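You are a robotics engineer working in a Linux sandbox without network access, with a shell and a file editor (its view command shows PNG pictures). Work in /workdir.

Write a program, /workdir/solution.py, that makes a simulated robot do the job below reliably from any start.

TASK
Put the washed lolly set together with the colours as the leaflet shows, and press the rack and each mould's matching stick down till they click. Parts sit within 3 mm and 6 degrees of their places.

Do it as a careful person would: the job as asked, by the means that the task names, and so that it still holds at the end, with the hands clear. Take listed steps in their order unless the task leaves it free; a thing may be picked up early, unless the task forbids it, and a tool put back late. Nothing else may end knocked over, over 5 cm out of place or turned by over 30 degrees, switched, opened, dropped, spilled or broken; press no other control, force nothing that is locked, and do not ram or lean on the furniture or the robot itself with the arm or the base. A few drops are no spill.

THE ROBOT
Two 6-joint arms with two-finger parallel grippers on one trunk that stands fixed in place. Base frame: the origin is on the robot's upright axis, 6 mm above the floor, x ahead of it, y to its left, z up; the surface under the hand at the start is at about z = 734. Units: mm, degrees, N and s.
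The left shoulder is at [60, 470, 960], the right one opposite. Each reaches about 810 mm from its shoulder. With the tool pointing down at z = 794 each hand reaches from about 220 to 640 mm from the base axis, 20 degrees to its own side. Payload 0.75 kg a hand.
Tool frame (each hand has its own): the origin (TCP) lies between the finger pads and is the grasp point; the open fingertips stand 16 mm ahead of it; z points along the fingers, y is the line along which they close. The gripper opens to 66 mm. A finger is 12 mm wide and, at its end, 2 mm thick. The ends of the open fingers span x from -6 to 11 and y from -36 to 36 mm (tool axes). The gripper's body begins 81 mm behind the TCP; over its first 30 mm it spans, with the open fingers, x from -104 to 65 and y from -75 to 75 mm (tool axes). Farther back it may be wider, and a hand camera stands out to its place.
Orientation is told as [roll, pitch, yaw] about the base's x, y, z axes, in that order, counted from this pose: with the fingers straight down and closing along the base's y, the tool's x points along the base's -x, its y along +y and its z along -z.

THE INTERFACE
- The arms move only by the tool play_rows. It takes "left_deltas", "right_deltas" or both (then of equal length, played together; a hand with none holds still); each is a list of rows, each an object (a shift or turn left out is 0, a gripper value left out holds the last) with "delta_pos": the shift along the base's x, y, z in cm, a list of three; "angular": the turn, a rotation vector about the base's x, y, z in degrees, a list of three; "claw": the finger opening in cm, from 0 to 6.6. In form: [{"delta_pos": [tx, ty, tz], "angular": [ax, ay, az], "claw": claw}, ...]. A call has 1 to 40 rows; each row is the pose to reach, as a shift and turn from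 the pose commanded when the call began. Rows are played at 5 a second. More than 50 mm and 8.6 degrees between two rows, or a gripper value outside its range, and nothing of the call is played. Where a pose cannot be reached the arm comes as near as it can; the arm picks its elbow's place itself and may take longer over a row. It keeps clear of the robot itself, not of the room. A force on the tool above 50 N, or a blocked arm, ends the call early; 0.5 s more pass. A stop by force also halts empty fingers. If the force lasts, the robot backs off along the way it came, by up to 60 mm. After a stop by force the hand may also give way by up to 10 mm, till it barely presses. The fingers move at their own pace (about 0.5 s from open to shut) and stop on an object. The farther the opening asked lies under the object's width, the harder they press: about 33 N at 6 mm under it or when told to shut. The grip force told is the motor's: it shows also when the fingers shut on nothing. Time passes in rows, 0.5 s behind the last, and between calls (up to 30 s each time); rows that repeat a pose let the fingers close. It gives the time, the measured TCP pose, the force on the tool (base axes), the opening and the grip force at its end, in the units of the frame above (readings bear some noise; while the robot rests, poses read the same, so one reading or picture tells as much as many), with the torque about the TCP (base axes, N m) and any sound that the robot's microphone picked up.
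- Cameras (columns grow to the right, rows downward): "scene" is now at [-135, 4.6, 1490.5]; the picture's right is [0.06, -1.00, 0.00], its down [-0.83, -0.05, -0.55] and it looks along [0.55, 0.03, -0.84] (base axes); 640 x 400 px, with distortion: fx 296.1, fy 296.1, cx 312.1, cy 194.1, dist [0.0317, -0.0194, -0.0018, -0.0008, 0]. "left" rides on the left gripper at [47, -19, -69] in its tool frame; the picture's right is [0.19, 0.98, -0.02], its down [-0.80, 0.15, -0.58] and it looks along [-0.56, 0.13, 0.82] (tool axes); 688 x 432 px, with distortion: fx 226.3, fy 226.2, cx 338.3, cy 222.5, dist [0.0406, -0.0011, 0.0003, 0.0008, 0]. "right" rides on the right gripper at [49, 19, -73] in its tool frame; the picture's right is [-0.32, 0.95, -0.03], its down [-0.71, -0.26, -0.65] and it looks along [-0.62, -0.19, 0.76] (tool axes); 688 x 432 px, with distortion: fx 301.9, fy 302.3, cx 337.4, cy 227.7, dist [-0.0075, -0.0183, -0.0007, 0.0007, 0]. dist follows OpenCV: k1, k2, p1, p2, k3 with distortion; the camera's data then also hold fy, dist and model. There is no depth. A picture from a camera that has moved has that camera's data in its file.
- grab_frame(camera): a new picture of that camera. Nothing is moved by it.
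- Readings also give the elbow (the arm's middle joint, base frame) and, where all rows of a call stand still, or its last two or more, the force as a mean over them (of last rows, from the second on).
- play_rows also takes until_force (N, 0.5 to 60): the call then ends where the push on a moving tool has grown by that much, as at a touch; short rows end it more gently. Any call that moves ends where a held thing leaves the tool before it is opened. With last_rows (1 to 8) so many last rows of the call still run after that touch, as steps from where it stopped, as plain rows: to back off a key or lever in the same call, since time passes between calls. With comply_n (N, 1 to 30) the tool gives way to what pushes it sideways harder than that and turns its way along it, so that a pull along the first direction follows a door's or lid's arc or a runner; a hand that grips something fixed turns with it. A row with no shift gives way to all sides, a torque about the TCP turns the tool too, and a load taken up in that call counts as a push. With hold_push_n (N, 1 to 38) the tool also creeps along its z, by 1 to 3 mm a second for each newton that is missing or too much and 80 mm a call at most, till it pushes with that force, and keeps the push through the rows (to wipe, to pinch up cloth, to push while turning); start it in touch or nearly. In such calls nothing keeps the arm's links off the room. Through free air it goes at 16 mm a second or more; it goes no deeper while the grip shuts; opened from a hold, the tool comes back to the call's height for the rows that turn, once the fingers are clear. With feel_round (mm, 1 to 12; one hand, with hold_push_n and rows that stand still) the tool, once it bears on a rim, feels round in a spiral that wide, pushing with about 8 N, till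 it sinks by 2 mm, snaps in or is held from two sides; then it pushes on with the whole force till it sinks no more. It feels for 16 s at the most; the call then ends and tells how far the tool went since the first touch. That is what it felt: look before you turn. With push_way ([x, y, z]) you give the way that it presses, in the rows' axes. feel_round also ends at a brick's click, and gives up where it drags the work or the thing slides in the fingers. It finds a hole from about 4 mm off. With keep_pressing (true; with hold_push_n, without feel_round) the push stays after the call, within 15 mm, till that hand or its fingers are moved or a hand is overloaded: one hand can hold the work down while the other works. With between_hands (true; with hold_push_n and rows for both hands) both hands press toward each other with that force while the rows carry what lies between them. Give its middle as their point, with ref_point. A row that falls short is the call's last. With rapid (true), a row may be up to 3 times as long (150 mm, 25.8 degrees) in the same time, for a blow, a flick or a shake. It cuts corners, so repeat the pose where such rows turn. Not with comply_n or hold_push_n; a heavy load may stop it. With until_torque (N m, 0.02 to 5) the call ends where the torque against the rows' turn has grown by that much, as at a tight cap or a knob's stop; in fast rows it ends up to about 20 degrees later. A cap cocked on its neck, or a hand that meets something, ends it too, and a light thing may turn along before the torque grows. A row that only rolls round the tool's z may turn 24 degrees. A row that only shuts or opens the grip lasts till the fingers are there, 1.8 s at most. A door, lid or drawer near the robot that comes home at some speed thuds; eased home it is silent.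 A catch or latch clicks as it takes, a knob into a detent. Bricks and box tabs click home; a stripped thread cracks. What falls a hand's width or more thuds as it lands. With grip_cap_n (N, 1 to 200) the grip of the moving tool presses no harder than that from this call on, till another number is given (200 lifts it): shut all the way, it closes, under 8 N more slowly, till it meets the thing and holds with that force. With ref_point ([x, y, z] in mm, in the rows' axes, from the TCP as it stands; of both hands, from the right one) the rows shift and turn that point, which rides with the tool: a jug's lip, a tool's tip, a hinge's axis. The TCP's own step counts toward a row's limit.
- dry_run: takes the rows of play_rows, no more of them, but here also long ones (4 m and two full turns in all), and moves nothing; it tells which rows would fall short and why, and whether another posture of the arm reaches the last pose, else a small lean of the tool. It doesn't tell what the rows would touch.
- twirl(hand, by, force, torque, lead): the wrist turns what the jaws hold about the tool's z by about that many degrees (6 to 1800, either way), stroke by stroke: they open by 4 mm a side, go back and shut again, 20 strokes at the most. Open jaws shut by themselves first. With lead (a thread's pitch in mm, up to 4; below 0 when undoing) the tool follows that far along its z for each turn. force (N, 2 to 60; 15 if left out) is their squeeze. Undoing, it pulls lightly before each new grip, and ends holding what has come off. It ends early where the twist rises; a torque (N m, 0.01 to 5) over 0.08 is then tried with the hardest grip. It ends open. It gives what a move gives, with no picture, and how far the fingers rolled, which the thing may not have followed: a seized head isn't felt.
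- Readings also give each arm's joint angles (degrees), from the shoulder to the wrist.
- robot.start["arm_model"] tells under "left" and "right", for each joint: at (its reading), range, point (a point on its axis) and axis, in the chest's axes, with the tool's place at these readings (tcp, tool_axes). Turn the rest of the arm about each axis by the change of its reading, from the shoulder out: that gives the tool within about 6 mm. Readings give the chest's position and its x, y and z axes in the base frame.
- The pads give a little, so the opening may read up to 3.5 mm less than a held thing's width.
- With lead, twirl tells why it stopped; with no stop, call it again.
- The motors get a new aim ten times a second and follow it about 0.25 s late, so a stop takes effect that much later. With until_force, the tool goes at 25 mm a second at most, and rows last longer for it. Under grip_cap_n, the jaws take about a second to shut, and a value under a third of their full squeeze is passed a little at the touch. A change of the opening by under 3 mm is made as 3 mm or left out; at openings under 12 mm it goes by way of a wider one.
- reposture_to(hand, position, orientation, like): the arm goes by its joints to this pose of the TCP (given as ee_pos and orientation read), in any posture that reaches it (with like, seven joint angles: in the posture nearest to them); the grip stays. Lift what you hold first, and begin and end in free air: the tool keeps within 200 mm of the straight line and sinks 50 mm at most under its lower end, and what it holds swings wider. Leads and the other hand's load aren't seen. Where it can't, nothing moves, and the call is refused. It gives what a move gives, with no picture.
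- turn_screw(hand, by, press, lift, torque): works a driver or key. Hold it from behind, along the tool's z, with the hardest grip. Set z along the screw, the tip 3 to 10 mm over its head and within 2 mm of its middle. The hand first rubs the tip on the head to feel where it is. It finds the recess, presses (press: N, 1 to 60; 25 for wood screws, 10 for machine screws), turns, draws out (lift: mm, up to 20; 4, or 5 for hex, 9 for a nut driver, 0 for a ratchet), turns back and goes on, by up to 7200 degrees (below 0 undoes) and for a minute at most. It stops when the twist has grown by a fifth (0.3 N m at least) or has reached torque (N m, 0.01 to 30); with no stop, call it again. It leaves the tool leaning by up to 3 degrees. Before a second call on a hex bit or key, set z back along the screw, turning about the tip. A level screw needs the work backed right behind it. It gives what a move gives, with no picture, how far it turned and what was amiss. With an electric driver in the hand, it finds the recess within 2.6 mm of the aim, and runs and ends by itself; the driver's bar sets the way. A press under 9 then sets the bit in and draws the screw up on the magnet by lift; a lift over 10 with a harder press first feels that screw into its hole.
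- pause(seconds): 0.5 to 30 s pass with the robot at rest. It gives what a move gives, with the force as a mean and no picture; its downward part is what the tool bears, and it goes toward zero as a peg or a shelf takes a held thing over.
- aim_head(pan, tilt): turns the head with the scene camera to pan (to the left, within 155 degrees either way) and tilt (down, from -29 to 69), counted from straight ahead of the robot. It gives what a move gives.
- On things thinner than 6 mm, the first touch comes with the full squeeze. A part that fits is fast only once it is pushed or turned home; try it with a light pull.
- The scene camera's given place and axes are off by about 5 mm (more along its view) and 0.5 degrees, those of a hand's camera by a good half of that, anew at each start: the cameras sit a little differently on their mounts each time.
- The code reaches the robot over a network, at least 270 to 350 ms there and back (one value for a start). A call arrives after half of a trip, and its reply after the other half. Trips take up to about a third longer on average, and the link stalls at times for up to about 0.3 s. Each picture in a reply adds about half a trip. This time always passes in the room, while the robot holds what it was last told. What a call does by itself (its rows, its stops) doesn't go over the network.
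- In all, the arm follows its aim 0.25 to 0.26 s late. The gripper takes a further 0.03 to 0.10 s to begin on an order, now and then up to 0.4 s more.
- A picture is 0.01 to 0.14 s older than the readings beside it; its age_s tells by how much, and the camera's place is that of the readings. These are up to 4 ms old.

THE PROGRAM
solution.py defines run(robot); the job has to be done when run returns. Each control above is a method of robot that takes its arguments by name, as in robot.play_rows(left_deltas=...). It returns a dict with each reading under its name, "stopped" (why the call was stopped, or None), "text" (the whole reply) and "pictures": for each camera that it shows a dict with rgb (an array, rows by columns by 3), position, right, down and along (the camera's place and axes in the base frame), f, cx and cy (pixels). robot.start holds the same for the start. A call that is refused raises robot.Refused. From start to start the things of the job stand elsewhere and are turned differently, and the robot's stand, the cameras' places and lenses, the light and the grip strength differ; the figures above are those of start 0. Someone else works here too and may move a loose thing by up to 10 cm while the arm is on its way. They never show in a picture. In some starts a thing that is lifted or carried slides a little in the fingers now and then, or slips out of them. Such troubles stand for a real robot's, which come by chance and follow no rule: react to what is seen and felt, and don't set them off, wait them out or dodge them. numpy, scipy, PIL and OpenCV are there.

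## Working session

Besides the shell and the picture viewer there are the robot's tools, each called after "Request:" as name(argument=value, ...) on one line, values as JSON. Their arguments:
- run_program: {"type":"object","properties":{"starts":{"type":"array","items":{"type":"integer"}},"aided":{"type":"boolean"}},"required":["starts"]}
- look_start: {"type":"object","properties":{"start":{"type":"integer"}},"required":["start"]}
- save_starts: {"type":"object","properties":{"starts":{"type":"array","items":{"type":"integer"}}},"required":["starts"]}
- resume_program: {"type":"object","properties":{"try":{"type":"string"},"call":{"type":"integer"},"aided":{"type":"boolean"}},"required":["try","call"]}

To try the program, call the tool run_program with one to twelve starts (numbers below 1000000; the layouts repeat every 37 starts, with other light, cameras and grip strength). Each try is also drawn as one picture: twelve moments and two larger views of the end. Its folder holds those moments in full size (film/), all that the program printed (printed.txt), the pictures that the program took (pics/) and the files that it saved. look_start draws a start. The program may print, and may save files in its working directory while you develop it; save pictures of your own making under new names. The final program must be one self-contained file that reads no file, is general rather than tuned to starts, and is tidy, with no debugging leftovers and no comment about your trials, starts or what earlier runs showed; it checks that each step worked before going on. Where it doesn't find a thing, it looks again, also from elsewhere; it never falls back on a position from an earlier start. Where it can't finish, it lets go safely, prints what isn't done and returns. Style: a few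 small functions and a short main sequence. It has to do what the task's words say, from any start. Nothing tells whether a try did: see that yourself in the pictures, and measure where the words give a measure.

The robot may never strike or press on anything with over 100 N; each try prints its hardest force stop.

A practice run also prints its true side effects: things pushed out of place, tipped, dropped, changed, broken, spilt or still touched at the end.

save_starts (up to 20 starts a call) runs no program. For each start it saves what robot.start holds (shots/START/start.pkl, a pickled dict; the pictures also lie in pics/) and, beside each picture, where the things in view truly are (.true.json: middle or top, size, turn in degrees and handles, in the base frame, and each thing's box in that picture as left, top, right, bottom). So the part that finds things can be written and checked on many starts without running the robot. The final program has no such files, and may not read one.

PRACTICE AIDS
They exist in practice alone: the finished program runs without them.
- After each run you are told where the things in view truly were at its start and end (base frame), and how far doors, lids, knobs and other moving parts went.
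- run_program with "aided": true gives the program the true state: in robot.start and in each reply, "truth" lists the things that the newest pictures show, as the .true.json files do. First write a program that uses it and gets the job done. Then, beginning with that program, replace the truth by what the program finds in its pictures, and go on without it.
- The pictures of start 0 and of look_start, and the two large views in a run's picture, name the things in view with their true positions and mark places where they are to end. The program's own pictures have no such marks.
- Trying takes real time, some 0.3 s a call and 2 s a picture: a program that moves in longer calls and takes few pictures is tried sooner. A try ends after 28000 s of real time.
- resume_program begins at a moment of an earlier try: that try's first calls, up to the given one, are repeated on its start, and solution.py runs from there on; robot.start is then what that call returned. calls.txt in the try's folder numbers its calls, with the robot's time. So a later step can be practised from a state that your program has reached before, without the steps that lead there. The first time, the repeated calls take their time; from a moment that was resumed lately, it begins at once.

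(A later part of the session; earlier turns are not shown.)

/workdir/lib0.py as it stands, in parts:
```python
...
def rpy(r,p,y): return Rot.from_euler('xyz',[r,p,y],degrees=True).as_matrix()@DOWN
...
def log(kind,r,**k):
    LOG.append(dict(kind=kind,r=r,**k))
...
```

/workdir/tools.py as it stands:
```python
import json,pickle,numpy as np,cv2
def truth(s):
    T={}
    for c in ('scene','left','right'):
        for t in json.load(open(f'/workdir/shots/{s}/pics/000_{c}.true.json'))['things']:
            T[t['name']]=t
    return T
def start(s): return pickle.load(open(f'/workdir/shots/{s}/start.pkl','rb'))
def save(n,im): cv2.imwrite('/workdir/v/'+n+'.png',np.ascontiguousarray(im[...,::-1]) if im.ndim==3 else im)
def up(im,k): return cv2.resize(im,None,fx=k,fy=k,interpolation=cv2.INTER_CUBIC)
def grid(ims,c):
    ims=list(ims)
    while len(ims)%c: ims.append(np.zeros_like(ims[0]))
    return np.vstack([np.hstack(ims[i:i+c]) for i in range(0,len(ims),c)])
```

Request:
run_program(starts=[0], aided=true)

```text
start 0: the program ran to its end; ended at 75 s after 50 calls; force stops 0; side effects: none; picture: runs/004_start0/film.png
truly, at the start (base frame, mm): lolly stand middle [547.0, 101.0, 768.0], turned -96.0 degrees; yellow lolly mould middle [311.0, 298.0, 768.0], turned -173.0 degrees; green lolly mould middle [656.0, 429.0, 767.0], turned -172.0 degrees; red lolly mould middle [471.0, 340.0, 768.0], turned -12.0 degrees; purple lolly mould middle [407.0, 320.0, 768.0], turned -59.0 degrees; orange lolly mould middle [551.0, 265.0, 768.0], turned -140.0 degrees; blue lolly mould middle [632.0, 346.0, 768.0], turned -94.0 degrees; lolly rack middle [372.0, 148.0, 746.0], turned 99.0 degrees; yellow lolly stick middle [312.0, -110.0, 754.0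], turned 40.0 degrees; green lolly stick middle [596.0, -132.0, 754.0], turned -38.0 degrees; red lolly stick middle [532.0, -94.0, 780.0], turned 54.0 degrees; purple lolly stick middle [605.0, -203.0, 752.0], turned -153.0 degrees; orange lolly stick middle [476.0, -191.0, 768.0], turned 13.0 degrees; blue lolly stick middle [343.0, -186.0, 754.0], turned -125.0 degrees; pump collar middle [400.0, 431.0, 750.0], turned 91.0 degrees; pump barrel middle [567.0, 517.0, 789.0], turned -117.0 degrees
truly, at the end (base frame, mm): lolly stand middle [547.0, 101.0, 768.0], turned -96.0 degrees; yellow lolly mould middle [311.0, 298.0, 768.0], turned -173.0 degrees; green lolly mould middle [656.0, 429.0, 767.0], turned -172.0 degrees; red lolly mould middle [471.0, 340.0, 768.0], turned -12.0 degrees; purple lolly mould middle [407.0, 320.0, 768.0], turned -59.0 degrees; orange lolly mould middle [551.0, 265.0, 768.0], turned -140.0 degrees; blue lolly mould middle [632.0, 346.0, 768.0], turned -94.0 degrees; lolly rack middle [372.0, 148.0, 746.0], turned 99.0 degrees; yellow lolly stick middle [312.0, -110.0, 754.0], turned 40.0 degrees; green lolly stick middle [596.0, -132.0, 754.0], turned -38.0 degrees; red lolly stick middle [532.0, -94.0, 780.0], turned 54.0 degrees; purple lolly stick middle [605.0, -203.0, 752.0], turned -153.0 degrees; orange lolly stick middle [476.0, -191.0, 768.0], turned 13.0 degrees; blue lolly stick middle [343.0, -186.0, 754.0], turned -125.0 degrees; pump collar middle [400.0, 431.0, 750.0], turned 91.0 degrees; drive plate middle [403.0, -393.0, 762.0], turned -81.0 degrees
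 65.9 q [45.5, 20.4, 0.0, 125.6, -1.2, 37.2, -43.0] None []
right t 27.9 cmd [ 312. -110.  800.] err [ -25.1 -134.1  -28.6] [-3.2 -0.3 -0.7] F [3.1 2.4 1.6] w 65.9 q [46.4, 20.4, 0.0, 125.8, -4.2, 35.9, -84.4] None []
right t 32.8 cmd [ 312. -110.  850.] err [ -27.5 -134.6  -35.4] [0.1 3.2 0.5] F [ 5.3  5.3 -3.9] w 65.9 q [43.8, 13.3, 0.0, 125.1, 3.3, 44.0, 40.8] None []
right t 35.5 cmd [ 312. -110.  800.] err [ -25.6 -132.4  -24.3] [2.4 1.1 0.7] F [2.2 2.5 4.3] w 65.9 q [43.6, 18.6, 0.0, 127.9, 4.7, 32.8, 84.0] None []
right t 38.2 cmd [ 312. -110.  900.] err [ -30.3 -138.2  -37.6] [-0.5  4.  -0.6] F [ 1.1 -0.2 -5. ] w 65.9 q [43.5, 6.4, 0.0, 122.9, 3.0, 54.0, 42.2] None []
right t 41.0 cmd [560. -94. 850.] err [ -31.4 -134.4  -33.4] [ 0.8  3.2 -0. ] F [-12.5  -5.8   0.8] w 65.9 q [26.4, 45.9, 0.0, 65.6, 2.3, 71.0, 25.7] None []
right t 44.9 cmd [532. -70. 850.] err [ -28.6 -135.6  -46.2] [-3.7  3.3 -0.7] F [11.5  6.8 -2.4] w 65.9 q [31.3, 46.4, 0.0, 67.4, -1.5, 71.1, -57.5] None []
right t 48.6 cmd [ 400. -300.  950.] err [ -24.4 -130.5  -33.4] [0.9 3.7 0.8] F [ 8.6  1.  -1.2] w 65.9 q [6.3, 1.4, 0.0, 117.0, 1.4, 65.2, 4.8] None []
left t 50.7 cmd [400. 148. 860.] err [-2.4  3.9  1.5] [0.2 0.2 0.1] F [-7.8  6.6  0.9] w 65.9 q [43.3, 28.7, 0.0, 87.7, 0.0, 63.9, 43.3] None []
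left t 52.8 cmd [400. 220. 800.] err [-5.7  1.1 -7.4] [0.7 0.9 0.1] F [ 6.7 -5.8 -2.7] w 65.9 q [36.7, 29.1, 0.0, 102.9, 0.1, 49.1, 36.6] None []
left t 56.5 cmd [372. 230. 800.] err [-3.3  4.  -6.2] [ 2.2  1.1 -0.5] F [ 7.8 -5.4 -5.2] w 65.9 q [37.9, 25.6, 0.0, 109.2, -1.4, 47.3, 128.4] None []
left t 60.3 cmd [400. 148. 900.] err [-1.4  4.2  0.9] [ 0.  -0.4  0.4] F [-7.   8.6 -0.2] w 65.9 q [43.3, 25.4, 0.0, 85.1, -0.3, 69.3, 43.8] None []
left t 62.7 cmd [570. 101. 900.] err [-40.7  14.   -1.8] [0.2 0.1 0.2] F [-7.4  5.2 -0.7] w 65.9 q [37.1, 63.3, 0.0, 15.9, -0.1, 101.1, 37.3] None []
left t 65.0 cmd [530. 190. 840.] err [-43.2   8.  -13.8] [ 0.8  1.  -0. ] F [11.4 -7.7 -2.9] w 65.9 q [32.5, 40.0, 0.0, 74.8, -0.1, 66.6, 32.6] None []
left t 68.7 cmd [500. 220. 840.] err [-45.2  12.1 -11.7] [ 2.2  1.5 -0.6] F [ 9.4 -7.3 -3.3] w 65.9 q [31.6, 32.5, 0.0, 88.2, -1.3, 61.7, 111.6] None []
left t 72.2 cmd [330. 298. 850.] err [-40.4  14.3  -1.5] [0.4 0.2 0.7] F [ 6.6 -4.4 -2.3] w 65.9 q [34.6, 1.2, 0.0, 133.3, -0.2, 45.9, 35.5] None []
left t 74.2 cmd [380. 298. 850.] err [-46.2  13.9   4.7] [-0.1 -1.1  0.1] F [-7.1  3.4  1. ] w 65.9 q [25.0, 16.0, 0.0, 112.9, 8.6, 68.6, 20.7] None []
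```

```bash
cd /workdir && ls runs/004_start0 runs/004_start0/pics | head -40; head -120 runs/004_start0/printed.txt | cut -c1-400; cat runs/004_start0/calls.txt | head -20; python3 -c "
import pickle
L=pickle.load(open('runs/004_start0/log.pkl','rb'))
for l in L[5:9]: print(l['r']['text'][:1500]); print()
"
```

```text
runs/004_start0:
calls.txt
film
film.png
log.pkl
pics
printed.txt
solution.py

runs/004_start0/pics:
000_left.json
000_left.png
000_right.json
000_right.png
000_scene.json
000_scene.png
003_scene.json
003_scene.png
007_right.json
007_right.png
009_right.json
009_right.png
011_right.json
011_right.png
015_right.json
015_right.png
017_right.json
017_right.png
020_right.json
020_right.png
022_right.json
022_right.png
025_right.json
025_right.png
027_right.json
027_right.png
030_right.json
030_right.png
032_right.json
032_right.png
left t 1.3 cmd [400. 350. 950.] err [ 1.2 -2.  -1.9] [ 0.4  1.2 -0. ] F [ 9.8 -3.9  0.1] w 65.9 q [19.6, 5.1, 0.0, 105.5, 0.1, 70.7, 19.5] None []
t: 1.3
left_ee_pos: [401.2, 348.0, 948.1]
left_orientation: [0.4, 1.2, 0.0]
left_contact_force: [9.8, -3.9, 0.1]
left_ft_torque: [0.08, 0.18, -0.02]
left_gripper_width: 65.9
left_grip_force: 0.0
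left_joint angles: [19.6, 5.1, 0.0, 105.5, 0.1, 70.7, 19.5]
left_elbow: [141.0, 440.9, 1252.9]
right_ee_pos: [277.7, -82.4, 1054.6]
right_orientation: [-0.7, 0.4, 0.1]
right_contact_force: [-2.5, -6.4, -5.3]
right_ft_torque: [0.17, -0.16, 0.03]
right_gripper_width: 65.9
right_grip_force: 0.0
right_joint angles: [60.7, 17.9, 0.0, 66.9, 0.0, 96.0, 60.5]
right_elbow: [132.9, -339.9, 1227.0]
left joints allow a turn about the tool's z of: [190.0, -150.0]
chest position: [0.0, 0.0, 960.0]
chest axes: [[1.0, 0.0, 0.0], [0.0, 1.0, 0.0], [0.0, 0.0, 1.0]]
head pan, tilt: [3.6, 56.8]
right t 4.1 cmd [ 350. -400.  950.] err [-3.4 -1.1 -0.9] [0.5 1.1 0.2] F [6.5 2.2 2.2] w 65.9 q [13.0, -7.1, 0.0, 119.9, 0.9, 68.3, 12.4] None []
t: 4.1
left_ee_pos: [400.8, 348.3, 947.1]
left_orientation: [0.2, 1.0, 0.0]
left_contact_force: [8.9, -3.9, 0.0]
left_ft_torque: [0.13, 0.22, 0.0]
left_gripper_width: 65.9
left_grip_force: 0.0
left_joint angles: [19.6, 4.9, 0.0, 106.0, 0.2, 70.2, 19.5]
left_elbow: [139.9, 440.9, 1253.8]
right_ee_pos: [346.6, -401.1, 949.1]
right_orientation: [0.5, 1.1, 0.2]
right_contact_force: [6.5, 2.2, 2.2]
right_ft_torque: [-0.12, 0.22, -0.04]
right_gripper_width: 65.9
right_grip_force: 0.0
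right_joint angles: [13.0, -7.1, 0.0, 119.9, 0.9, 68.3, 12.4]
right_elbow: [80.9, -465.1, 1265.1]
right joints allow a turn about the tool's z of: [160.0, -180.0]
chest position: [0.0, 0.0, 960.0]
chest axes: [[1.0, 0.0, 0.0], [0.0, 1.0, 0.0], [0.0, 0.0, 1.0]]
head pan, tilt: [3.6, 56.8]
taken dict_keys(['stopped', 'text', 'taken', 'truth', 'pictures'])
t: 6.2
left_ee_pos: [400.8, 348.3, 947.0]
left_orientation: [0.2, 1.0, 0.0]
left_contact_force: [9.0, -3.3, 1.5]
left_ft_torque: [0.13, 0.21, -0.03]
left_gripper_width: 65.9
left_grip_force: 0.1
left_joint angles: [19.6, 4.9, 0.0, 106.0, 0.2, 70.2, 19.5]
left_elbow: [139.9, 440.9, 1253.8]
right_ee_pos: [346.6, -401.6, 948.9]
right_orientation: [0.8, 1.2, 0.1]
right_contact_force: [6.9, 1.3, 0.9]
right_ft_torque: [-0.07, 0.2, 0.01]
right_gripper_width: 65.9
right_grip_force: 0.0
right_joint angles: [12.7, -7.1, 0.0, 119.9, 1.1, 68.2, 12.2]
right_elbow: [80.9, -465.1, 1265.1]
chest position: [0.0, 0.0, 960.0]
chest axes: [[1.0, 0.0, 0.0], [0.0, 1.0, 0.0], [0.0, 0.0, 1.0]]
head pan, tilt: [3.0, 42.0] dict_keys([])
right t 9.6 cmd [640. -40. 900.] err [-26.6 -36.8  -0.4] [0.3 3.6 0.5] F [-2.9 -3.8  0.3] w 65.9 q [41.0, 67.1, 0.0, 13.7, -20.3, 75.1, 41.7] None []
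right t 11.2 cmd [640.  60. 940.] err [ -27.  -135.9  -39.7] [0.4 3.5 0.6] F [-1.9 -2.6  2. ] w 65.9 q [41.2, 67.4, 0.0, 13.1, -20.3, 75.3, 41.6] None []
right t 13.6 cmd [680. -80. 830.] err [ -28.6 -133.9  -47.8] [-0.1  4.4  0.4] F [ 9.6  6.2 -1.2] w 65.9 q [27.6, 55.4, 0.0, 59.7, -21.6, 39.3, 40.8] None []
right t 16.4 cmd [500. -80. 930.] err [ -25.8 -137.6  -44.3] [ 0.   4.1 -0.1] F [11.4  7.3 -1.4] w 65.9 q [30.5, 32.8, 0.0, 75.6, 2.2, 75.1, 29.9] None []
right t 18.4 cmd [ 312. -110.  830.] err [ -25.2 -137.1  -32.1] [-0.3  3.7  0.1] F [ 5.7  6.  -4.7] w 65.9 q [43.1, 16.2, 0.0, 125.2, 3.5, 41.6, 40.2] None []
right t 20.0 cmd [ 312. -110.  800.] err [ -24.2 -133.8  -23.1] [ 1.   2.4 -0.2] F [2.1 1.6 3.5] w 65.9 q [43.3, 19.2, 0.0, 126.3, 4.0, 35.6, 40.2] None []
right t 22.6 cmd [ 312. -110.  800.] err [ -28.4 -135.7  -28. ] [-1.1  3.  -0.6] F [-4.9 -4.6  1.6] w 65.9 q [44.3, 20.3, 0.0, 126.0, 2.2, 36.7, -1.9] None []
right t 25.2 cmd [ 312. -110.  800.] err [ -28.  -135.8  -28. ] [-2.8  1.7 -0.6] F [-0.5 -1.7  3.3] w 65.9 q [45.5, 20.4, 0.0, 125.6, -1.2, 37.2, -43.0] None []
right t 27.9 cmd [ 312. -110.  800.] err [ -25.1 -134.1  -28.6] [-3.2 -0.3 -0.7] F [3.1 2.4 1.6] w 65.9 q [46.4, 20.4, 0.0, 125.8, -4.2, 35.9, -84.4] None []
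right t 32.8 cmd [ 312. -110.  850.] err [ -27.5 -134.6  -35.4] [0.1 3.2 0.5] F [ 5.3  5.3 -3.9] w 65.9 q [43.8, 13.3, 0.0, 125.1, 3.3, 44.0, 40.8] None []
right t 35.5 cmd [ 312. -110.  800.] err [ -25.6 -132.4  -24.3] [2.4 1.1 0.7] F [2.2 2.5 4.3] w 65.9 q [43.6, 18.6, 0.0, 127.9, 4.7, 32.8, 84.0] None []
right t 38.2 cmd [ 312. -110.  900.] err [ -30.3 -138.2  -37.6] [-0.5  4.  -0.6] F [ 1.1 -0.2 -5. ] w 65.9 q [43.5, 6.4, 0.0, 122.9, 3.0, 54.0, 42.2] None []
right t 41.0 cmd [560. -94. 850.] err [ -31.4 -134.4  -33.4] [ 0.8  3.2 -0. ] F [-12.5  -5.8   0.8] w 65.9 q [26.4, 45.9, 0.0, 65.6, 2.3, 71.0, 25.7] None []
right t 44.9 cmd [532. -70. 850.] err [ -28.6 -135.6  -46.2] [-3.7  3.3 -0.7] F [11.5  6.8 -2.4] w 65.9 q [31.3, 46.4, 0.0, 67.4, -1.5, 71.1, -57.5] None []
right t 48.6 cmd [ 400. -300.  950.] err [ -24.4 -130.5  -33.4] [0.9 3.7 0.8] F [ 8.6  1.  -1.2] w 65.9 q [6.3, 1.4, 0.0, 117.0, 1.4, 65.2, 4.8] None []
left t 50.7 cmd [400. 148. 860.] err [-2.4  3.9  1.5] [0.2 0.2 0.1] F [-7.8  6.6  0.9] w 65.9 q [43.3, 28.7, 0.0, 87.7, 0.0, 63.9, 43.3] None []
left t 52.8 cmd [400. 220. 800.] err [-5.7  1.1 -7.4] [0.7 0.9 0.1] F [ 6.7 -5.8 -2.7] w 65.9 q [36.7, 29.1, 0.0, 102.9, 0.1, 49.1, 36.6] None []
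left t 56.5 cmd [372. 230. 800.] err [-3.3  4.  -6.2] [ 2.2  1.1 -0.5] F [ 7.8 -5.4 -5.2] w 65.9 q [37.9, 25.6, 0.0, 109.2, -1.4, 47.3, 128.4] None []
left t 60.3 cmd [400. 148. 900.] err [-1.4  4.2  0.9] [ 0.  -0.4  0.4] F [-7.   8.6 -0.2] w 65.9 q [43.3, 25.4, 0.0, 85.1, -0.3, 69.3, 43.8] None []
left t 62.7 cmd [570. 101. 900.] err [-40.7  14.   -1.8] [0.2 0.1 0.2] F [-7.4  5.2 -0.7] w 65.9 q [37.1, 63.3, 0.0, 15.9, -0.1, 101.1, 37.3] None []
left t 65.0 cmd [530. 190. 840.] err [-43.2   8.  -13.8] [ 0.8  1.  -0. ] F [11.4 -7.7 -2.9] w 65.9 q [32.5, 40.0, 0.0, 74.8, -0.1, 66.6, 32.6] None []
left t 68.7 cmd [500. 220. 840.] err [-45.2  12.1 -11.7] [ 2.2  1.5 -0.6] F [ 9.4 -7.3 -3.3] w 65.9 q [31.6, 32.5, 0.0, 88.2, -1.3, 61.7, 111.6] None []
left t 72.2 cmd [330. 298. 850.] err [-40.4  14.3  -1.5] [0.4 0.2 0.7] F [ 6.6 -4.4 -2.3] w 65.9 q [34.6, 1.2, 0.0, 133.3, -0.2, 45.9, 35.5] None []
left t 74.2 cmd [380. 298. 850.] err [-46.2  13.9   4.7] [-0.1 -1.1  0.1] F [-7.1  3.4  1. ] w 65.9 q [25.0, 16.0, 0.0, 112.9, 8.6, 68.6, 20.7] None []
1 1.3 s play_rows
2 4.1 s play_rows
3 4.4 s grab_frame
4 6.2 s aim_head
5 9.6 s play_rows
6 9.9 s grab_frame
7 11.2 s play_rows
8 11.5 s grab_frame
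9 13.6 s play_rows
10 14.0 s grab_frame
11 16.4 s play_rows
12 18.4 s play_rows
13 18.8 s grab_frame
14 20.0 s play_rows
15 20.4 s grab_frame
16 22.6 s play_rows
17 23.0 s grab_frame
18 25.2 s play_rows
19 25.6 s grab_frame
20 27.9 s play_rows
t: 9.6
left_ee_pos: [400.8, 348.5, 947.1]
left_orientation: [0.2, 1.0, 0.0]
left_contact_force: [9.3, -3.1, 0.4]
left_ft_torque: [0.11, 0.15, -0.05]
left_gripper_width: 65.9
left_grip_force: 0.0
left_joint angles: [19.6, 4.9, 0.0, 106.0, 0.2, 70.2, 19.5]
left_elbow: [140.0, 442.0, 1254.0]
right_ee_pos: [613.4, -76.8, 899.6]
right_orientation: [0.4, -31.4, 0.3]
right_contact_force: [-2.9, -3.8, 0.3]
right_ft_torque: [0.19, -0.14, 0.08]
right_gripper_width: 65.9
right_grip_force: 0.0
right_joint angles: [41.0, 67.1, 0.0, 13.7, -20.3, 75.1, 41.7]
right_elbow: [286.0, -273.1, 1022.1]
right hand out of reach, approached as far as the arm can: row 12 (row 12: the arm is stretched; short by 40.0 mm and 3.0 degrees)
right joints allow a turn about the tool's z of: [130.0, -210.0]
chest position: [0.0, 0.0, 960.0]
chest axes: [[1.0, 0.0, 0.0], [0.0, 1.0, 0.0], [0.0, 0.0, 1.0]]
head pan, tilt: [3.0, 42.0]

taken

t: 11.2
left_ee_pos: [400.8, 348.5, 947.1]
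left_orientation: [0.2, 1.0, 0.0]
left_contact_force: [8.8, -3.8, 0.7]
left_ft_torque: [0.12, 0.12, -0.01]
left_gripper_width: 65.9
left_grip_force: 0.0
left_joint angles: [19.6, 4.9, 0.0, 106.0, 0.2, 70.2, 19.5]
left_elbow: [140.0, 442.0, 1254.0]
right_ee_pos: [613.0, -75.9, 900.3]
right_orientation: [0.5, -31.5, 0.3]
right_contact_force: [-1.9, -2.6, 2.0]
right_ft_torque: [0.17, -0.13, 0.07]
right_gripper_width: 65.9
right_grip_force: 0.0
right_joint angles: [41.2, 67.4, 0.0, 13.1, -20.3, 75.3, 41.6]
right_elbow: [286.1, -273.1, 1020.0]
right hand out of reach, approached as far as the arm can: row 1 (row 1: joint 2 at its end (1 is at the shoulder); short by 37.0 mm and 0.0 degrees)
right joints allow a turn about the tool's z of: [130.0, -210.0]
chest position: [0.0, 0.0, 960.0]
chest axes: [[1.0, 0.0, 0.0], [0.0, 1.0, 0.0], [0.0, 0.0, 1.0]]
head pan, tilt: [3.0, 42.0]

taken
```

```bash
cd /workdir && python3 -c "
from tools import *
L=pickle.load(open('runs/004_start0/log.pkl','rb'))
S=[l for l in L if l['kind']=='snap' and l['side']!='scene']
ims=[l['r']['pictures'][l['side']]['rgb'][::-1,::-1] for l in S]
print(len(ims))
save('a',grid([ims[i] for i in (0,3,5,6,11,12)],2))
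save('b',grid([ims[i] for i in (13,14,15,17,18,19,20,21)],2))
"
```

```text
22
```

View /workdir/v/a.png

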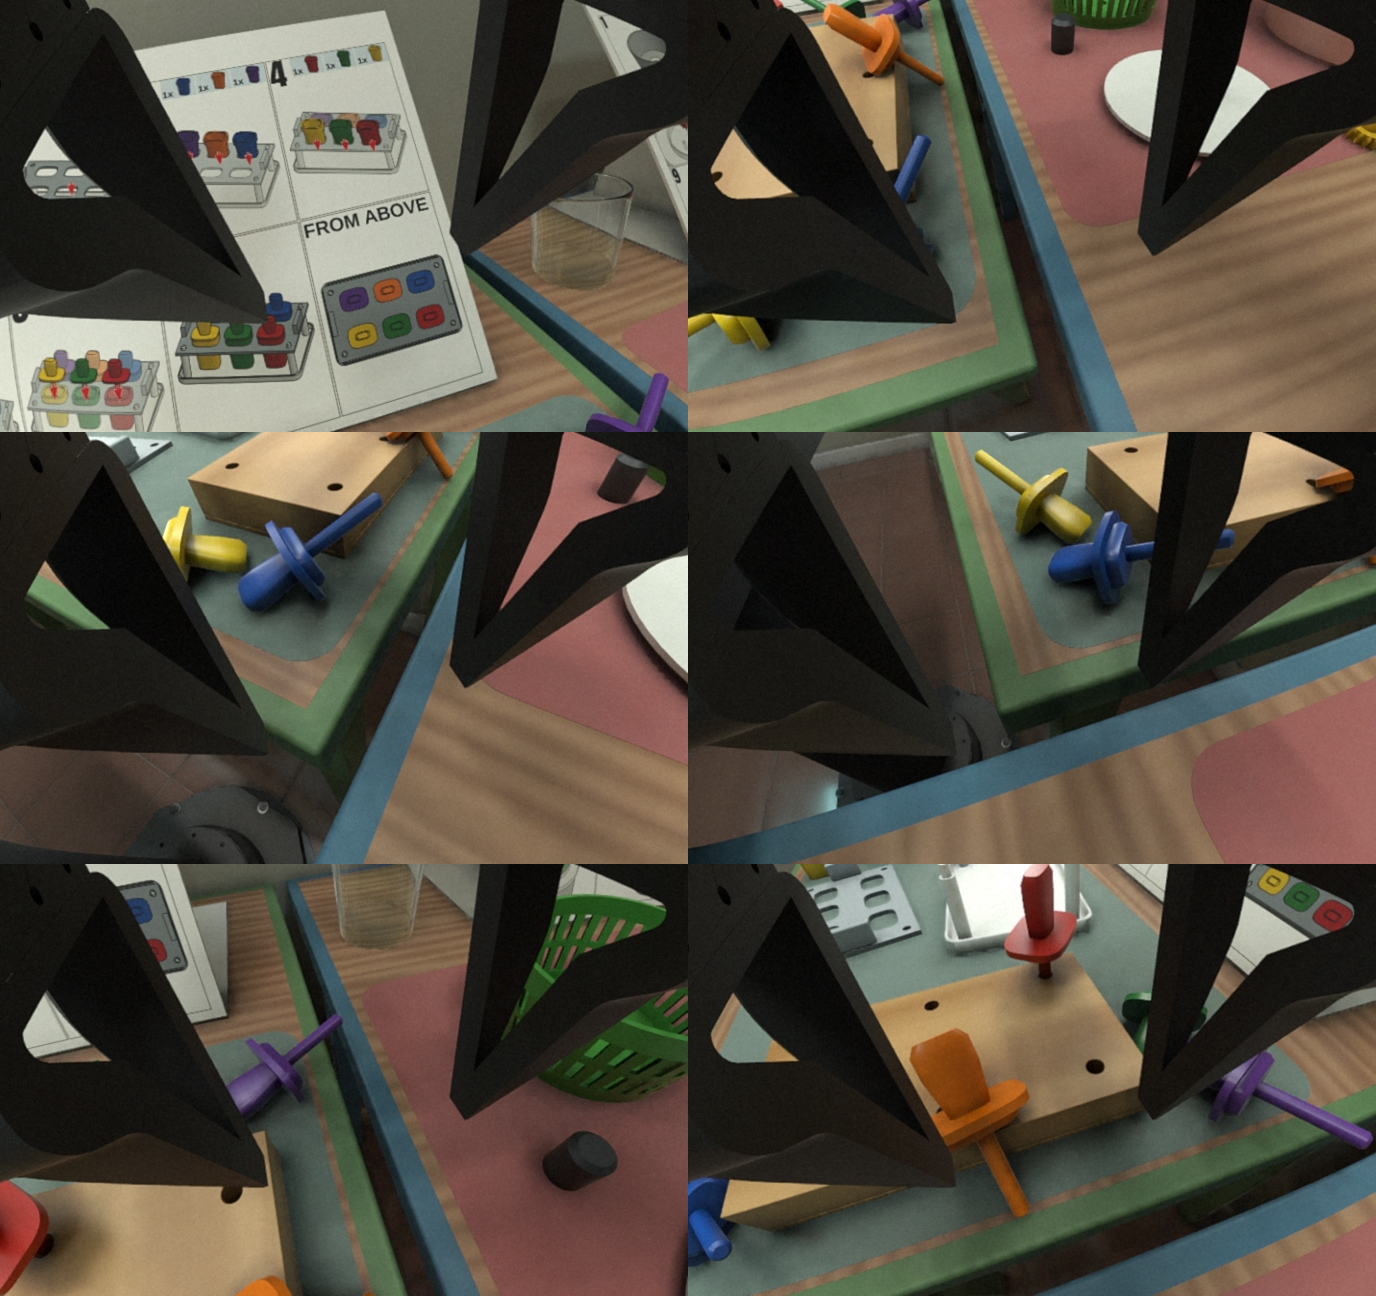

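View /workdir/v/b.png

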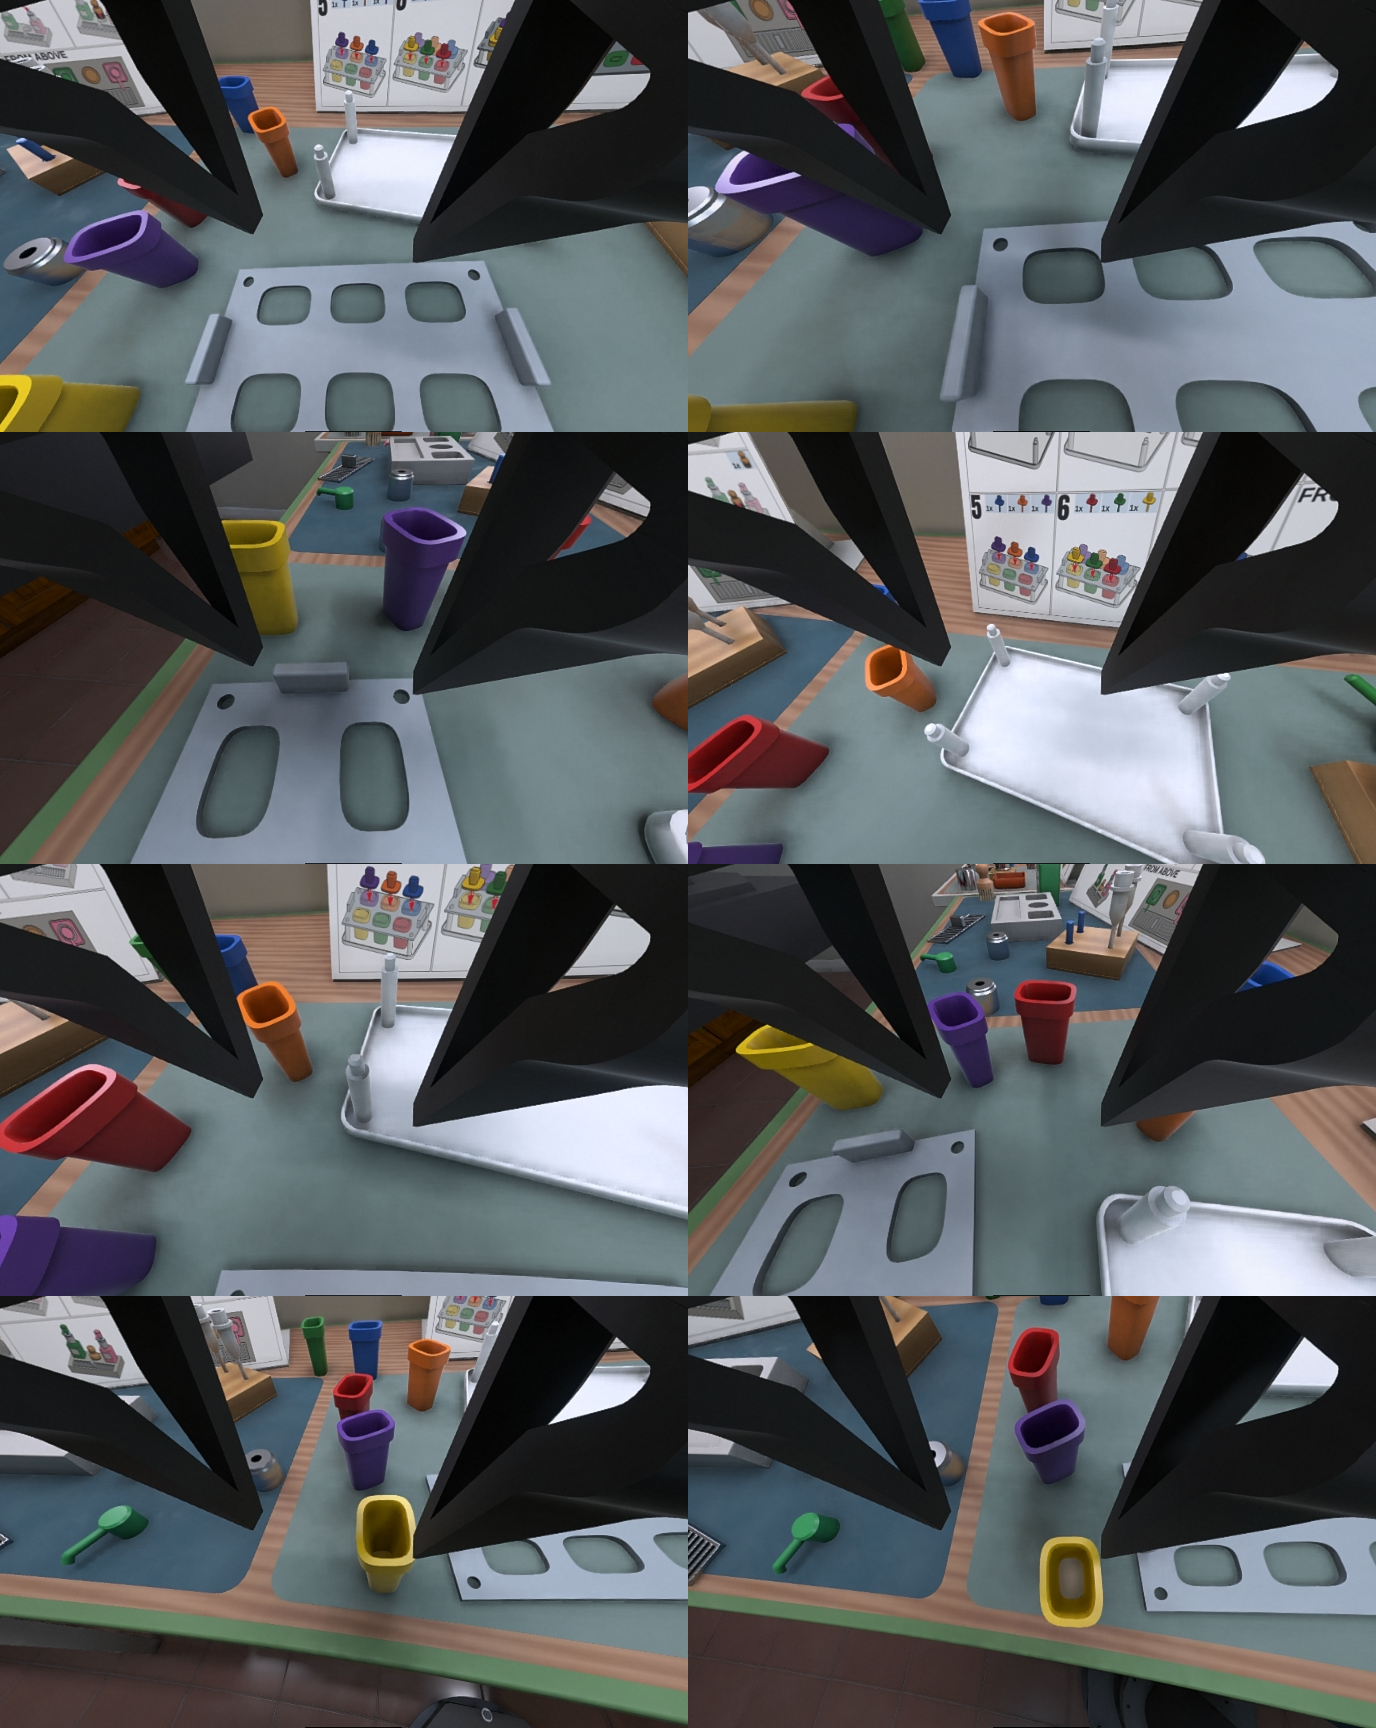

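```bash
cd /workdir
cat > kin.py <<'E'
import numpy as np
from scipy.spatial.transform import Rotation as Rot
def ry(a):
    c,s=np.cos(np.radians(a)),np.sin(np.radians(a)); return np.array([[c,0,s],[0,1,0],[-s,0,c]])
def rz(a):
    c,s=np.cos(np.radians(a)),np.sin(np.radians(a)); return np.array([[c,-s,0],[s,c,0],[0,0,1]])
def fk(q,sg):
    R=rz(-sg*q[0])@ry(q[1]); p=np.array([60,470*sg,960.])+R@[59.55,0,300]
    R=R@ry(q[2]); p=p+R@[0,0,300]
    R=R@rz(-sg*q[3])@ry(q[4])@rz(-sg*q[5])
    return p+R@[0,0,199.8],R
E
python3 -c "
from tools import *; from kin import *; from lib0 import rpy
np.set_printoptions(precision=2,suppress=True)
for s in range(0,37,4):
    d=start(s)
    for side,sg in (('left',1),('right',-1)):
        m=d['arm_model'][side]; q=np.delete(m['at'],2); p,R=fk(q,sg); P=np.array(m['point'])
        print(s,side,p-m['tcp']-[0,0,960],Rot.from_matrix(R@np.array(m['tool_axes'])).as_rotvec(degrees=True),p-d[side+'_ee_pos'],P[1],np.linalg.norm(P[3]-P[1]).round(1),np.linalg.norm(P[5]-P[3]).round(1),np.linalg.norm(P[5]-m['tcp']).round(1))
        c=d['pictures'][side]; R=rpy(*d[side+'_orientation']); print('      cam',R.T@(c['position']-d[side+'_ee_pos']),R.T@c['along'],R.T@c['right'])
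L=pickle.load(open('runs/004_start0/log.pkl','rb'))
for l in L[::3]:
    if l['kind']=='move':
        side=l['side'];d=l['r'];p,R=fk(np.delete(d[side+'_joint angles'],2),1 if side=='left' else -1)
        print(p-d[side+'_ee_pos'],Rot.from_matrix(R@rpy(*d[side+'_orientation']).T).as_rotvec(degrees=True))
"
```

```text
0 left [-0.12  0.03  0.01] [ 0.    0.05 -0.04] [-0.22  0.03  0.01] [ 60. 470.   0.] 305.9 300.0 199.8
      cam [ 47.44 -17.92 -68.45] [-0.56  0.13  0.82] [ 0.19  0.98 -0.02]
0 right [-0.09 -0.06 -0.07] [0.   0.04 0.05] [ 0.01 -0.06 -0.07] [  60. -470.    0.] 305.8 300.0 199.7
      cam [ 48.95  18.79 -73.38] [-0.62 -0.19  0.76] [-0.32  0.95 -0.03]
4 left [-0.08  0.01 -0.08] [-0.    0.04 -0.05] [-0.08  0.01 -0.18] [ 60. 470.   0.] 305.9 300.0 199.7
      cam [ 54.72 -14.14 -70.7 ] [-0.57  0.15  0.81] [ 0.19  0.98 -0.05]
4 right [-0.06 -0.02 -0.08] [-0.    0.06  0.05] [-0.16 -0.02 -0.18] [  60. -470.    0.] 305.8 300.0 199.7
      cam [ 50.14   7.6  -74.85] [-0.56 -0.2   0.81] [-0.3   0.95  0.03]
8 left [-0.09  0.03 -0.1 ] [ 0.    0.05 -0.04] [0.01 0.03 0.1 ] [ 60. 470.   0.] 305.9 300.0 199.7
      cam [ 49.48 -18.55 -74.05] [-0.58  0.09  0.81] [0.29 0.95 0.1 ]
8 right [-0.09  0.02  0.01] [0.   0.05 0.05] [-0.19  0.02 -0.09] [  60. -470.    0.] 305.8 300.0 199.8
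      cam [ 53.3   15.2  -71.95] [-0.6  -0.22  0.77] [-0.33  0.94  0.01]
12 left [-0.05 -0.01 -0.12] [ 0.    0.05 -0.05] [-0.05 -0.21 -0.12] [ 60. 470.   0.] 305.8 300.0 199.7
      cam [ 46.45  -6.04 -67.99] [-0.5   0.19  0.84] [ 0.27  0.96 -0.06]
12 right [-0.01  0.01 -0.05] [-0.    0.04  0.04] [ 0.09  0.01 -0.25] [  60. -470.    0.] 305.8 300.0 199.7
      cam [ 44.47  12.97 -68.25] [-0.63 -0.13  0.76] [-0.28  0.96 -0.06]
16 left [-0.07 -0.01 -0.01] [-0.    0.04 -0.05] [-0.07 -0.11 -0.01] [ 60. 470.   0.] 305.9 300.0 199.8
      cam [ 52.19  -7.98 -69.82] [-0.5   0.16  0.85] [ 0.22  0.97 -0.06]
16 right [-0.06  0.01 -0.05] [-0.    0.04  0.04] [-0.16  0.01  0.15] [  60. -470.    0.] 305.9 300.0 199.7
      cam [ 48.24  14.53 -73.34] [-0.6  -0.17  0.78] [-0.25  0.97  0.02]
20 left [-0.06  0.03 -0.07] [ 0.    0.04 -0.04] [-0.06  0.23 -0.27] [ 60. 470.   0.] 305.9 300.1 199.7
      cam [ 48.89  -7.04 -69.47] [-0.66  0.11  0.75] [0.29 0.95 0.11]
20 right [-0.1   0.01 -0.09] [0.   0.05 0.04] [-0.2   0.11  0.01] [  60. -470.    0.] 305.8 300.0 199.7
      cam [ 47.27  18.42 -69.05] [-0.59 -0.17  0.79] [-0.19  0.98  0.07]
24 left [-0.06  0.03 -0.1 ] [-0.    0.05 -0.04] [-0.16  0.33 -0.2 ] [ 60. 470.   0.] 305.8 300.0 199.7
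      cam [ 45.35  -9.67 -67.49] [-0.53  0.19  0.83] [ 0.22  0.97 -0.08]
24 right [-0.13 -0.06 -0.05] [-0.01  0.05  0.05] [ 0.07  0.34 -0.05] [  60. -470.    0.] 305.9 299.9 199.7
      cam [ 47.39   6.86 -70.65] [-0.55 -0.21  0.81] [-0.29  0.96  0.05]
28 left [-0.08  0.02 -0.11] [ 0.    0.05 -0.05] [-0.18  0.12 -0.21] [ 60. 470.   0.] 305.8 300.1 199.7
      cam [ 53.04 -13.56 -69.57] [-0.59  0.21  0.78] [ 0.23  0.97 -0.09]
28 right [-0.06 -0.06 -0.05] [-0.    0.05  0.05] [ 0.14 -0.06 -0.15] [  60. -470.    0.] 305.9 300.0 199.8
      cam [ 53.15  14.56 -72.55] [-0.58 -0.22  0.79] [-0.22  0.97  0.12]
32 left [-0.13  0.01 -0.07] [-0.    0.04 -0.05] [-0.13  0.21 -0.27] [ 60. 470.   0.] 305.9 300.0 199.7
      cam [ 49.61  -8.36 -71.45] [-0.56  0.22  0.8 ] [ 0.27  0.96 -0.07]
32 right [-0.07 -0.06 -0.04] [0.   0.04 0.04] [ 0.03  0.14 -0.14] [  60. -470.    0.] 305.9 300.1 199.7
      cam [ 49.5   12.85 -71.59] [-0.6  -0.12  0.79] [-0.2   0.98 -0.01]
36 left [-0.14  0.01 -0.04] [-0.01  0.04 -0.05] [-0.14  0.01 -0.14] [ 60. 470.   0.] 305.8 300.0 199.7
      cam [ 44.3  -14.07 -68.29] [-0.64  0.17  0.75] [0.27 0.96 0.01]
36 right [-0.13  0.02 -0.14] [-0.01  0.05  0.05] [-0.33 -0.08 -0.04] [  60. -470.    0.] 305.8 300.0 199.7
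      cam [ 54.17  15.64 -71.89] [-0.53 -0.1   0.85] [-0.15  0.99  0.02]
[-0.41  0.3  -0.26] [-0.04  0.09  0.02]
[-0.3   0.15 -0.25] [-0.    0.04  0.11]
[0.   0.14 0.24] [-0.   -0.    0.12]
[-0.45 -0.19 -0.11] [-0.01  0.02 -0.02]
[-0.13 -0.68 -0.11] [-0.09  0.11  0.05]
[ 0.06 -0.1  -0.14] [ 0.01  0.02 -0.1 ]
[-0.12  0.17 -0.3 ] [ 0.06  0.06 -0.01]
[-0.04 -0.27 -0.03] [ 0.01 -0.08 -0.07]
```

```bash
cd /workdir && cat > lib1.py <<'E'
import numpy as np, cv2, pickle, time
from scipy.spatial.transform import Rotation as Rot
np.set_printoptions(precision=2,suppress=True,linewidth=200)
DOWN=np.diag([-1.,1.,-1.])
def rv(v): return Rot.from_rotvec(v,degrees=True).as_matrix()
def rpy(r,p,y): return Rot.from_euler('xyz',[r,p,y],degrees=True).as_matrix()@DOWN
def ry(a):
    c,s=np.cos(np.radians(a)),np.sin(np.radians(a)); return np.array([[c,0,s],[0,1,0],[-s,0,c]])
def rz(a):
    c,s=np.cos(np.radians(a)),np.sin(np.radians(a)); return np.array([[c,-s,0],[s,c,0],[0,0,1]])
def pose(p=(0,0,0),R=np.eye(3)):
    T=np.eye(4); T[:3,:3]=R; T[:3,3]=p; return T
inv=np.linalg.inv
LO=np.array([-170,-100,4,-170,10,-172.]); HI=np.array([170,68.5,170,170,123,172.])
def fk(q,sg):
    R=rz(-sg*q[0])@ry(q[1]); p=np.array([60,470*sg,960.])+R@[59.55,0,300]
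    R=R@ry(q[2]); p=p+R@[0,0,300]
    R=R@rz(-sg*q[3])@ry(q[4])@rz(-sg*q[5])
    return pose(p+R@[0,0,199.8],R)
def ik(T,sg):
    w=T[:3,3]-199.8*T[:3,2]-[60,470*sg,960]
    a=np.hypot(59.55,300); d=np.linalg.norm(w); off=np.degrees(np.arctan2(59.55,300))
    if d>a+300-1: return None
    q0=-sg*np.degrees(np.arctan2(w[1],w[0]))
    q1=np.degrees(np.arctan2(np.hypot(w[0],w[1]),w[2])-np.arccos((a*a+d*d-9e4)/(2*a*d)))-off
    q2=180-np.degrees(np.arccos((a*a+9e4-d*d)/(600*a)))+off
    M=(rz(-sg*q0)@ry(q1+q2)).T@T[:3,:3]
    q=np.array([q0,q1,q2,-sg*np.degrees(np.arctan2(M[1,2],M[0,2])),np.degrees(np.arccos(M[2,2])),-sg*np.degrees(np.arctan2(M[2,1],-M[2,0]))])
    return q if np.all((q>LO)&(q<HI)) else None
LOG=[]
def log(kind,r,**k):
    LOG.append(dict(kind=kind,r=r,**k))
def dump(): pickle.dump(LOG,open('log.pkl','wb'))
class Arm:
    def __init__(s,robot,side):
        s.robot,s.side=robot,side; s.sg=1 if side=='left' else -1; s.read(robot.start); s.aim=s.T.copy()
        c=robot.start['pictures'][side] if side in robot.start['pictures'] else robot.grab_frame(camera=side)['pictures'][side]
        s.eye=inv(s.T)@pose(c['position'],np.array([c['right'],c['down'],c['along']]).T)
    def read(s,r):
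        s.T=pose(r[s.side+'_ee_pos'],rpy(*r[s.side+'_orientation'])); s.r=r
        s.F=np.array(r[s.side+'_contact_force']); s.w=r[s.side+'_gripper_width']; s.q=np.delete(r[s.side+'_joint angles'],2)
    def play(s,Ts,claw=None,**kw):
        for i in range(0,len(Ts),40):
            rows=[dict(delta_pos=list((T[:3,3]-s.aim[:3,3])/10),angular=list(Rot.from_matrix(T[:3,:3]@s.aim[:3,:3].T).as_rotvec(degrees=True))) for T in Ts[i:i+40]]
            if claw is not None:
                for r in rows: r['claw']=claw/10
            q0=s.q
            r=s.robot.play_rows(**{s.side+'_deltas':rows},**kw)
            s.aim=Ts[i:i+40][-1]; s.read(r); qa=ik(s.aim,s.sg); log('move',r,side=s.side,aim=s.aim,qa=qa,q0=q0,q=s.q,T=s.T)
            extra=[l for l in r['text'].split('\n') if not l.startswith(('left_','right_','chest','head','t:')) and 'joints allow' not in l]
            print(s.side[0],'t',r['t'],'aim',s.aim[:3,3].round(1),'err',(s.T-s.aim)[:3,3].round(1),'dq',None if qa is None else s.q-qa,'F',s.F,'w',s.w,r['stopped'],extra)
        return r
    def line(s,T,claw=None,step=40,turn=8,hold=0,**kw):
        d=T[:3,3]-s.aim[:3,3]; a=Rot.from_matrix(T[:3,:3]@s.aim[:3,:3].T).as_rotvec(degrees=True)
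        n=int(max(1,np.ceil(np.linalg.norm(d)/step),np.ceil(np.linalg.norm(a)/turn)))
        return s.play([pose(s.aim[:3,3]+d*t,rv(a*t)@s.aim[:3,:3]) for t in list(np.arange(1,n+1)/n)+[1]*hold],claw,**kw)
    def go(s,T,claw=None,hold=1):
        q=ik(T,s.sg)
        if q is None: print('unreachable',T[:3,3]); return None
        q0=ik(s.aim,s.sg); n=1
        while 1:
            Ts=[fk(q0+(q-q0)*t,s.sg) for t in np.linspace(0,1,n+1)]
            if all(np.linalg.norm((a-b)[:3,3])<48 and Rot.from_matrix(a[:3,:3]@b[:3,:3].T).magnitude()<.147 for a,b in zip(Ts,Ts[1:])): break
            n+=1
        return s.play(Ts[1:]+[Ts[-1]]*hold,claw)
    def view(s,pt,dist,R):
        return pose(np.array(pt)-R@(s.eye[:3,3]+dist*s.eye[:3,:3]@np.array([0,-.3,.95])),R)
    def snap(s,tag=''):
        r=s.robot.grab_frame(camera=s.side); log('snap',r,side=s.side,tag=tag,T=s.T,w=s.w,q=s.q); return r['pictures'][s.side]
E
cat lib1.py > solution.py; cat >> solution.py <<'E'
def run(robot):
    log('start',robot.start)
    L,R=Arm(robot,'left'),Arm(robot,'right')
    tr={t['name']:t for t in robot.start['truth']}
    rack=np.array(tr['lolly rack']['centre'])
    rng=np.random.default_rng(0)
    for A,B in ((L,R),(R,L)):
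        B.go(pose([330,400*B.sg,1000],rpy(0,0,0)))
        n=0
        for yaw in np.linspace(-110,110,14):
            for k in range(200):
                T=A.view(rack,rng.uniform(210,330),rpy(rng.uniform(-30,30),rng.uniform(-25,35),yaw-A.sg*50))
                if ik(T,A.sg) is not None and T[2,3]>860 and T[0,3]>280 and ik(T,A.sg)[4]>30 and abs(ik(T,A.sg)[5]-A.q[5])<150:
                    A.go(T); A.snap('rack'); break
        A.go(pose([380,150*A.sg,900],rpy(0,0,0)))
        for k in range(16):
            A.line(pose(A.aim[:3,3]+rng.normal(size=3)*4,rv(rng.normal(size=3)*1.5)@A.aim[:3,:3]),hold=k%2*2)
    print(robot.dry_run(right_deltas=[dict(delta_pos=[0,0,0])])['text'])
    print(robot.dry_run(right_deltas=[dict(delta_pos=[50,0,0])])['text'])
    print(robot.dry_run(right_deltas=[dict(delta_pos=[-20,0,-10])]))
    r=robot.reposture_to(hand='right',position=[380,-150,900],orientation=[0,0,0]); print(r['text'])
    dump()
E
```

```text
(no output)
```

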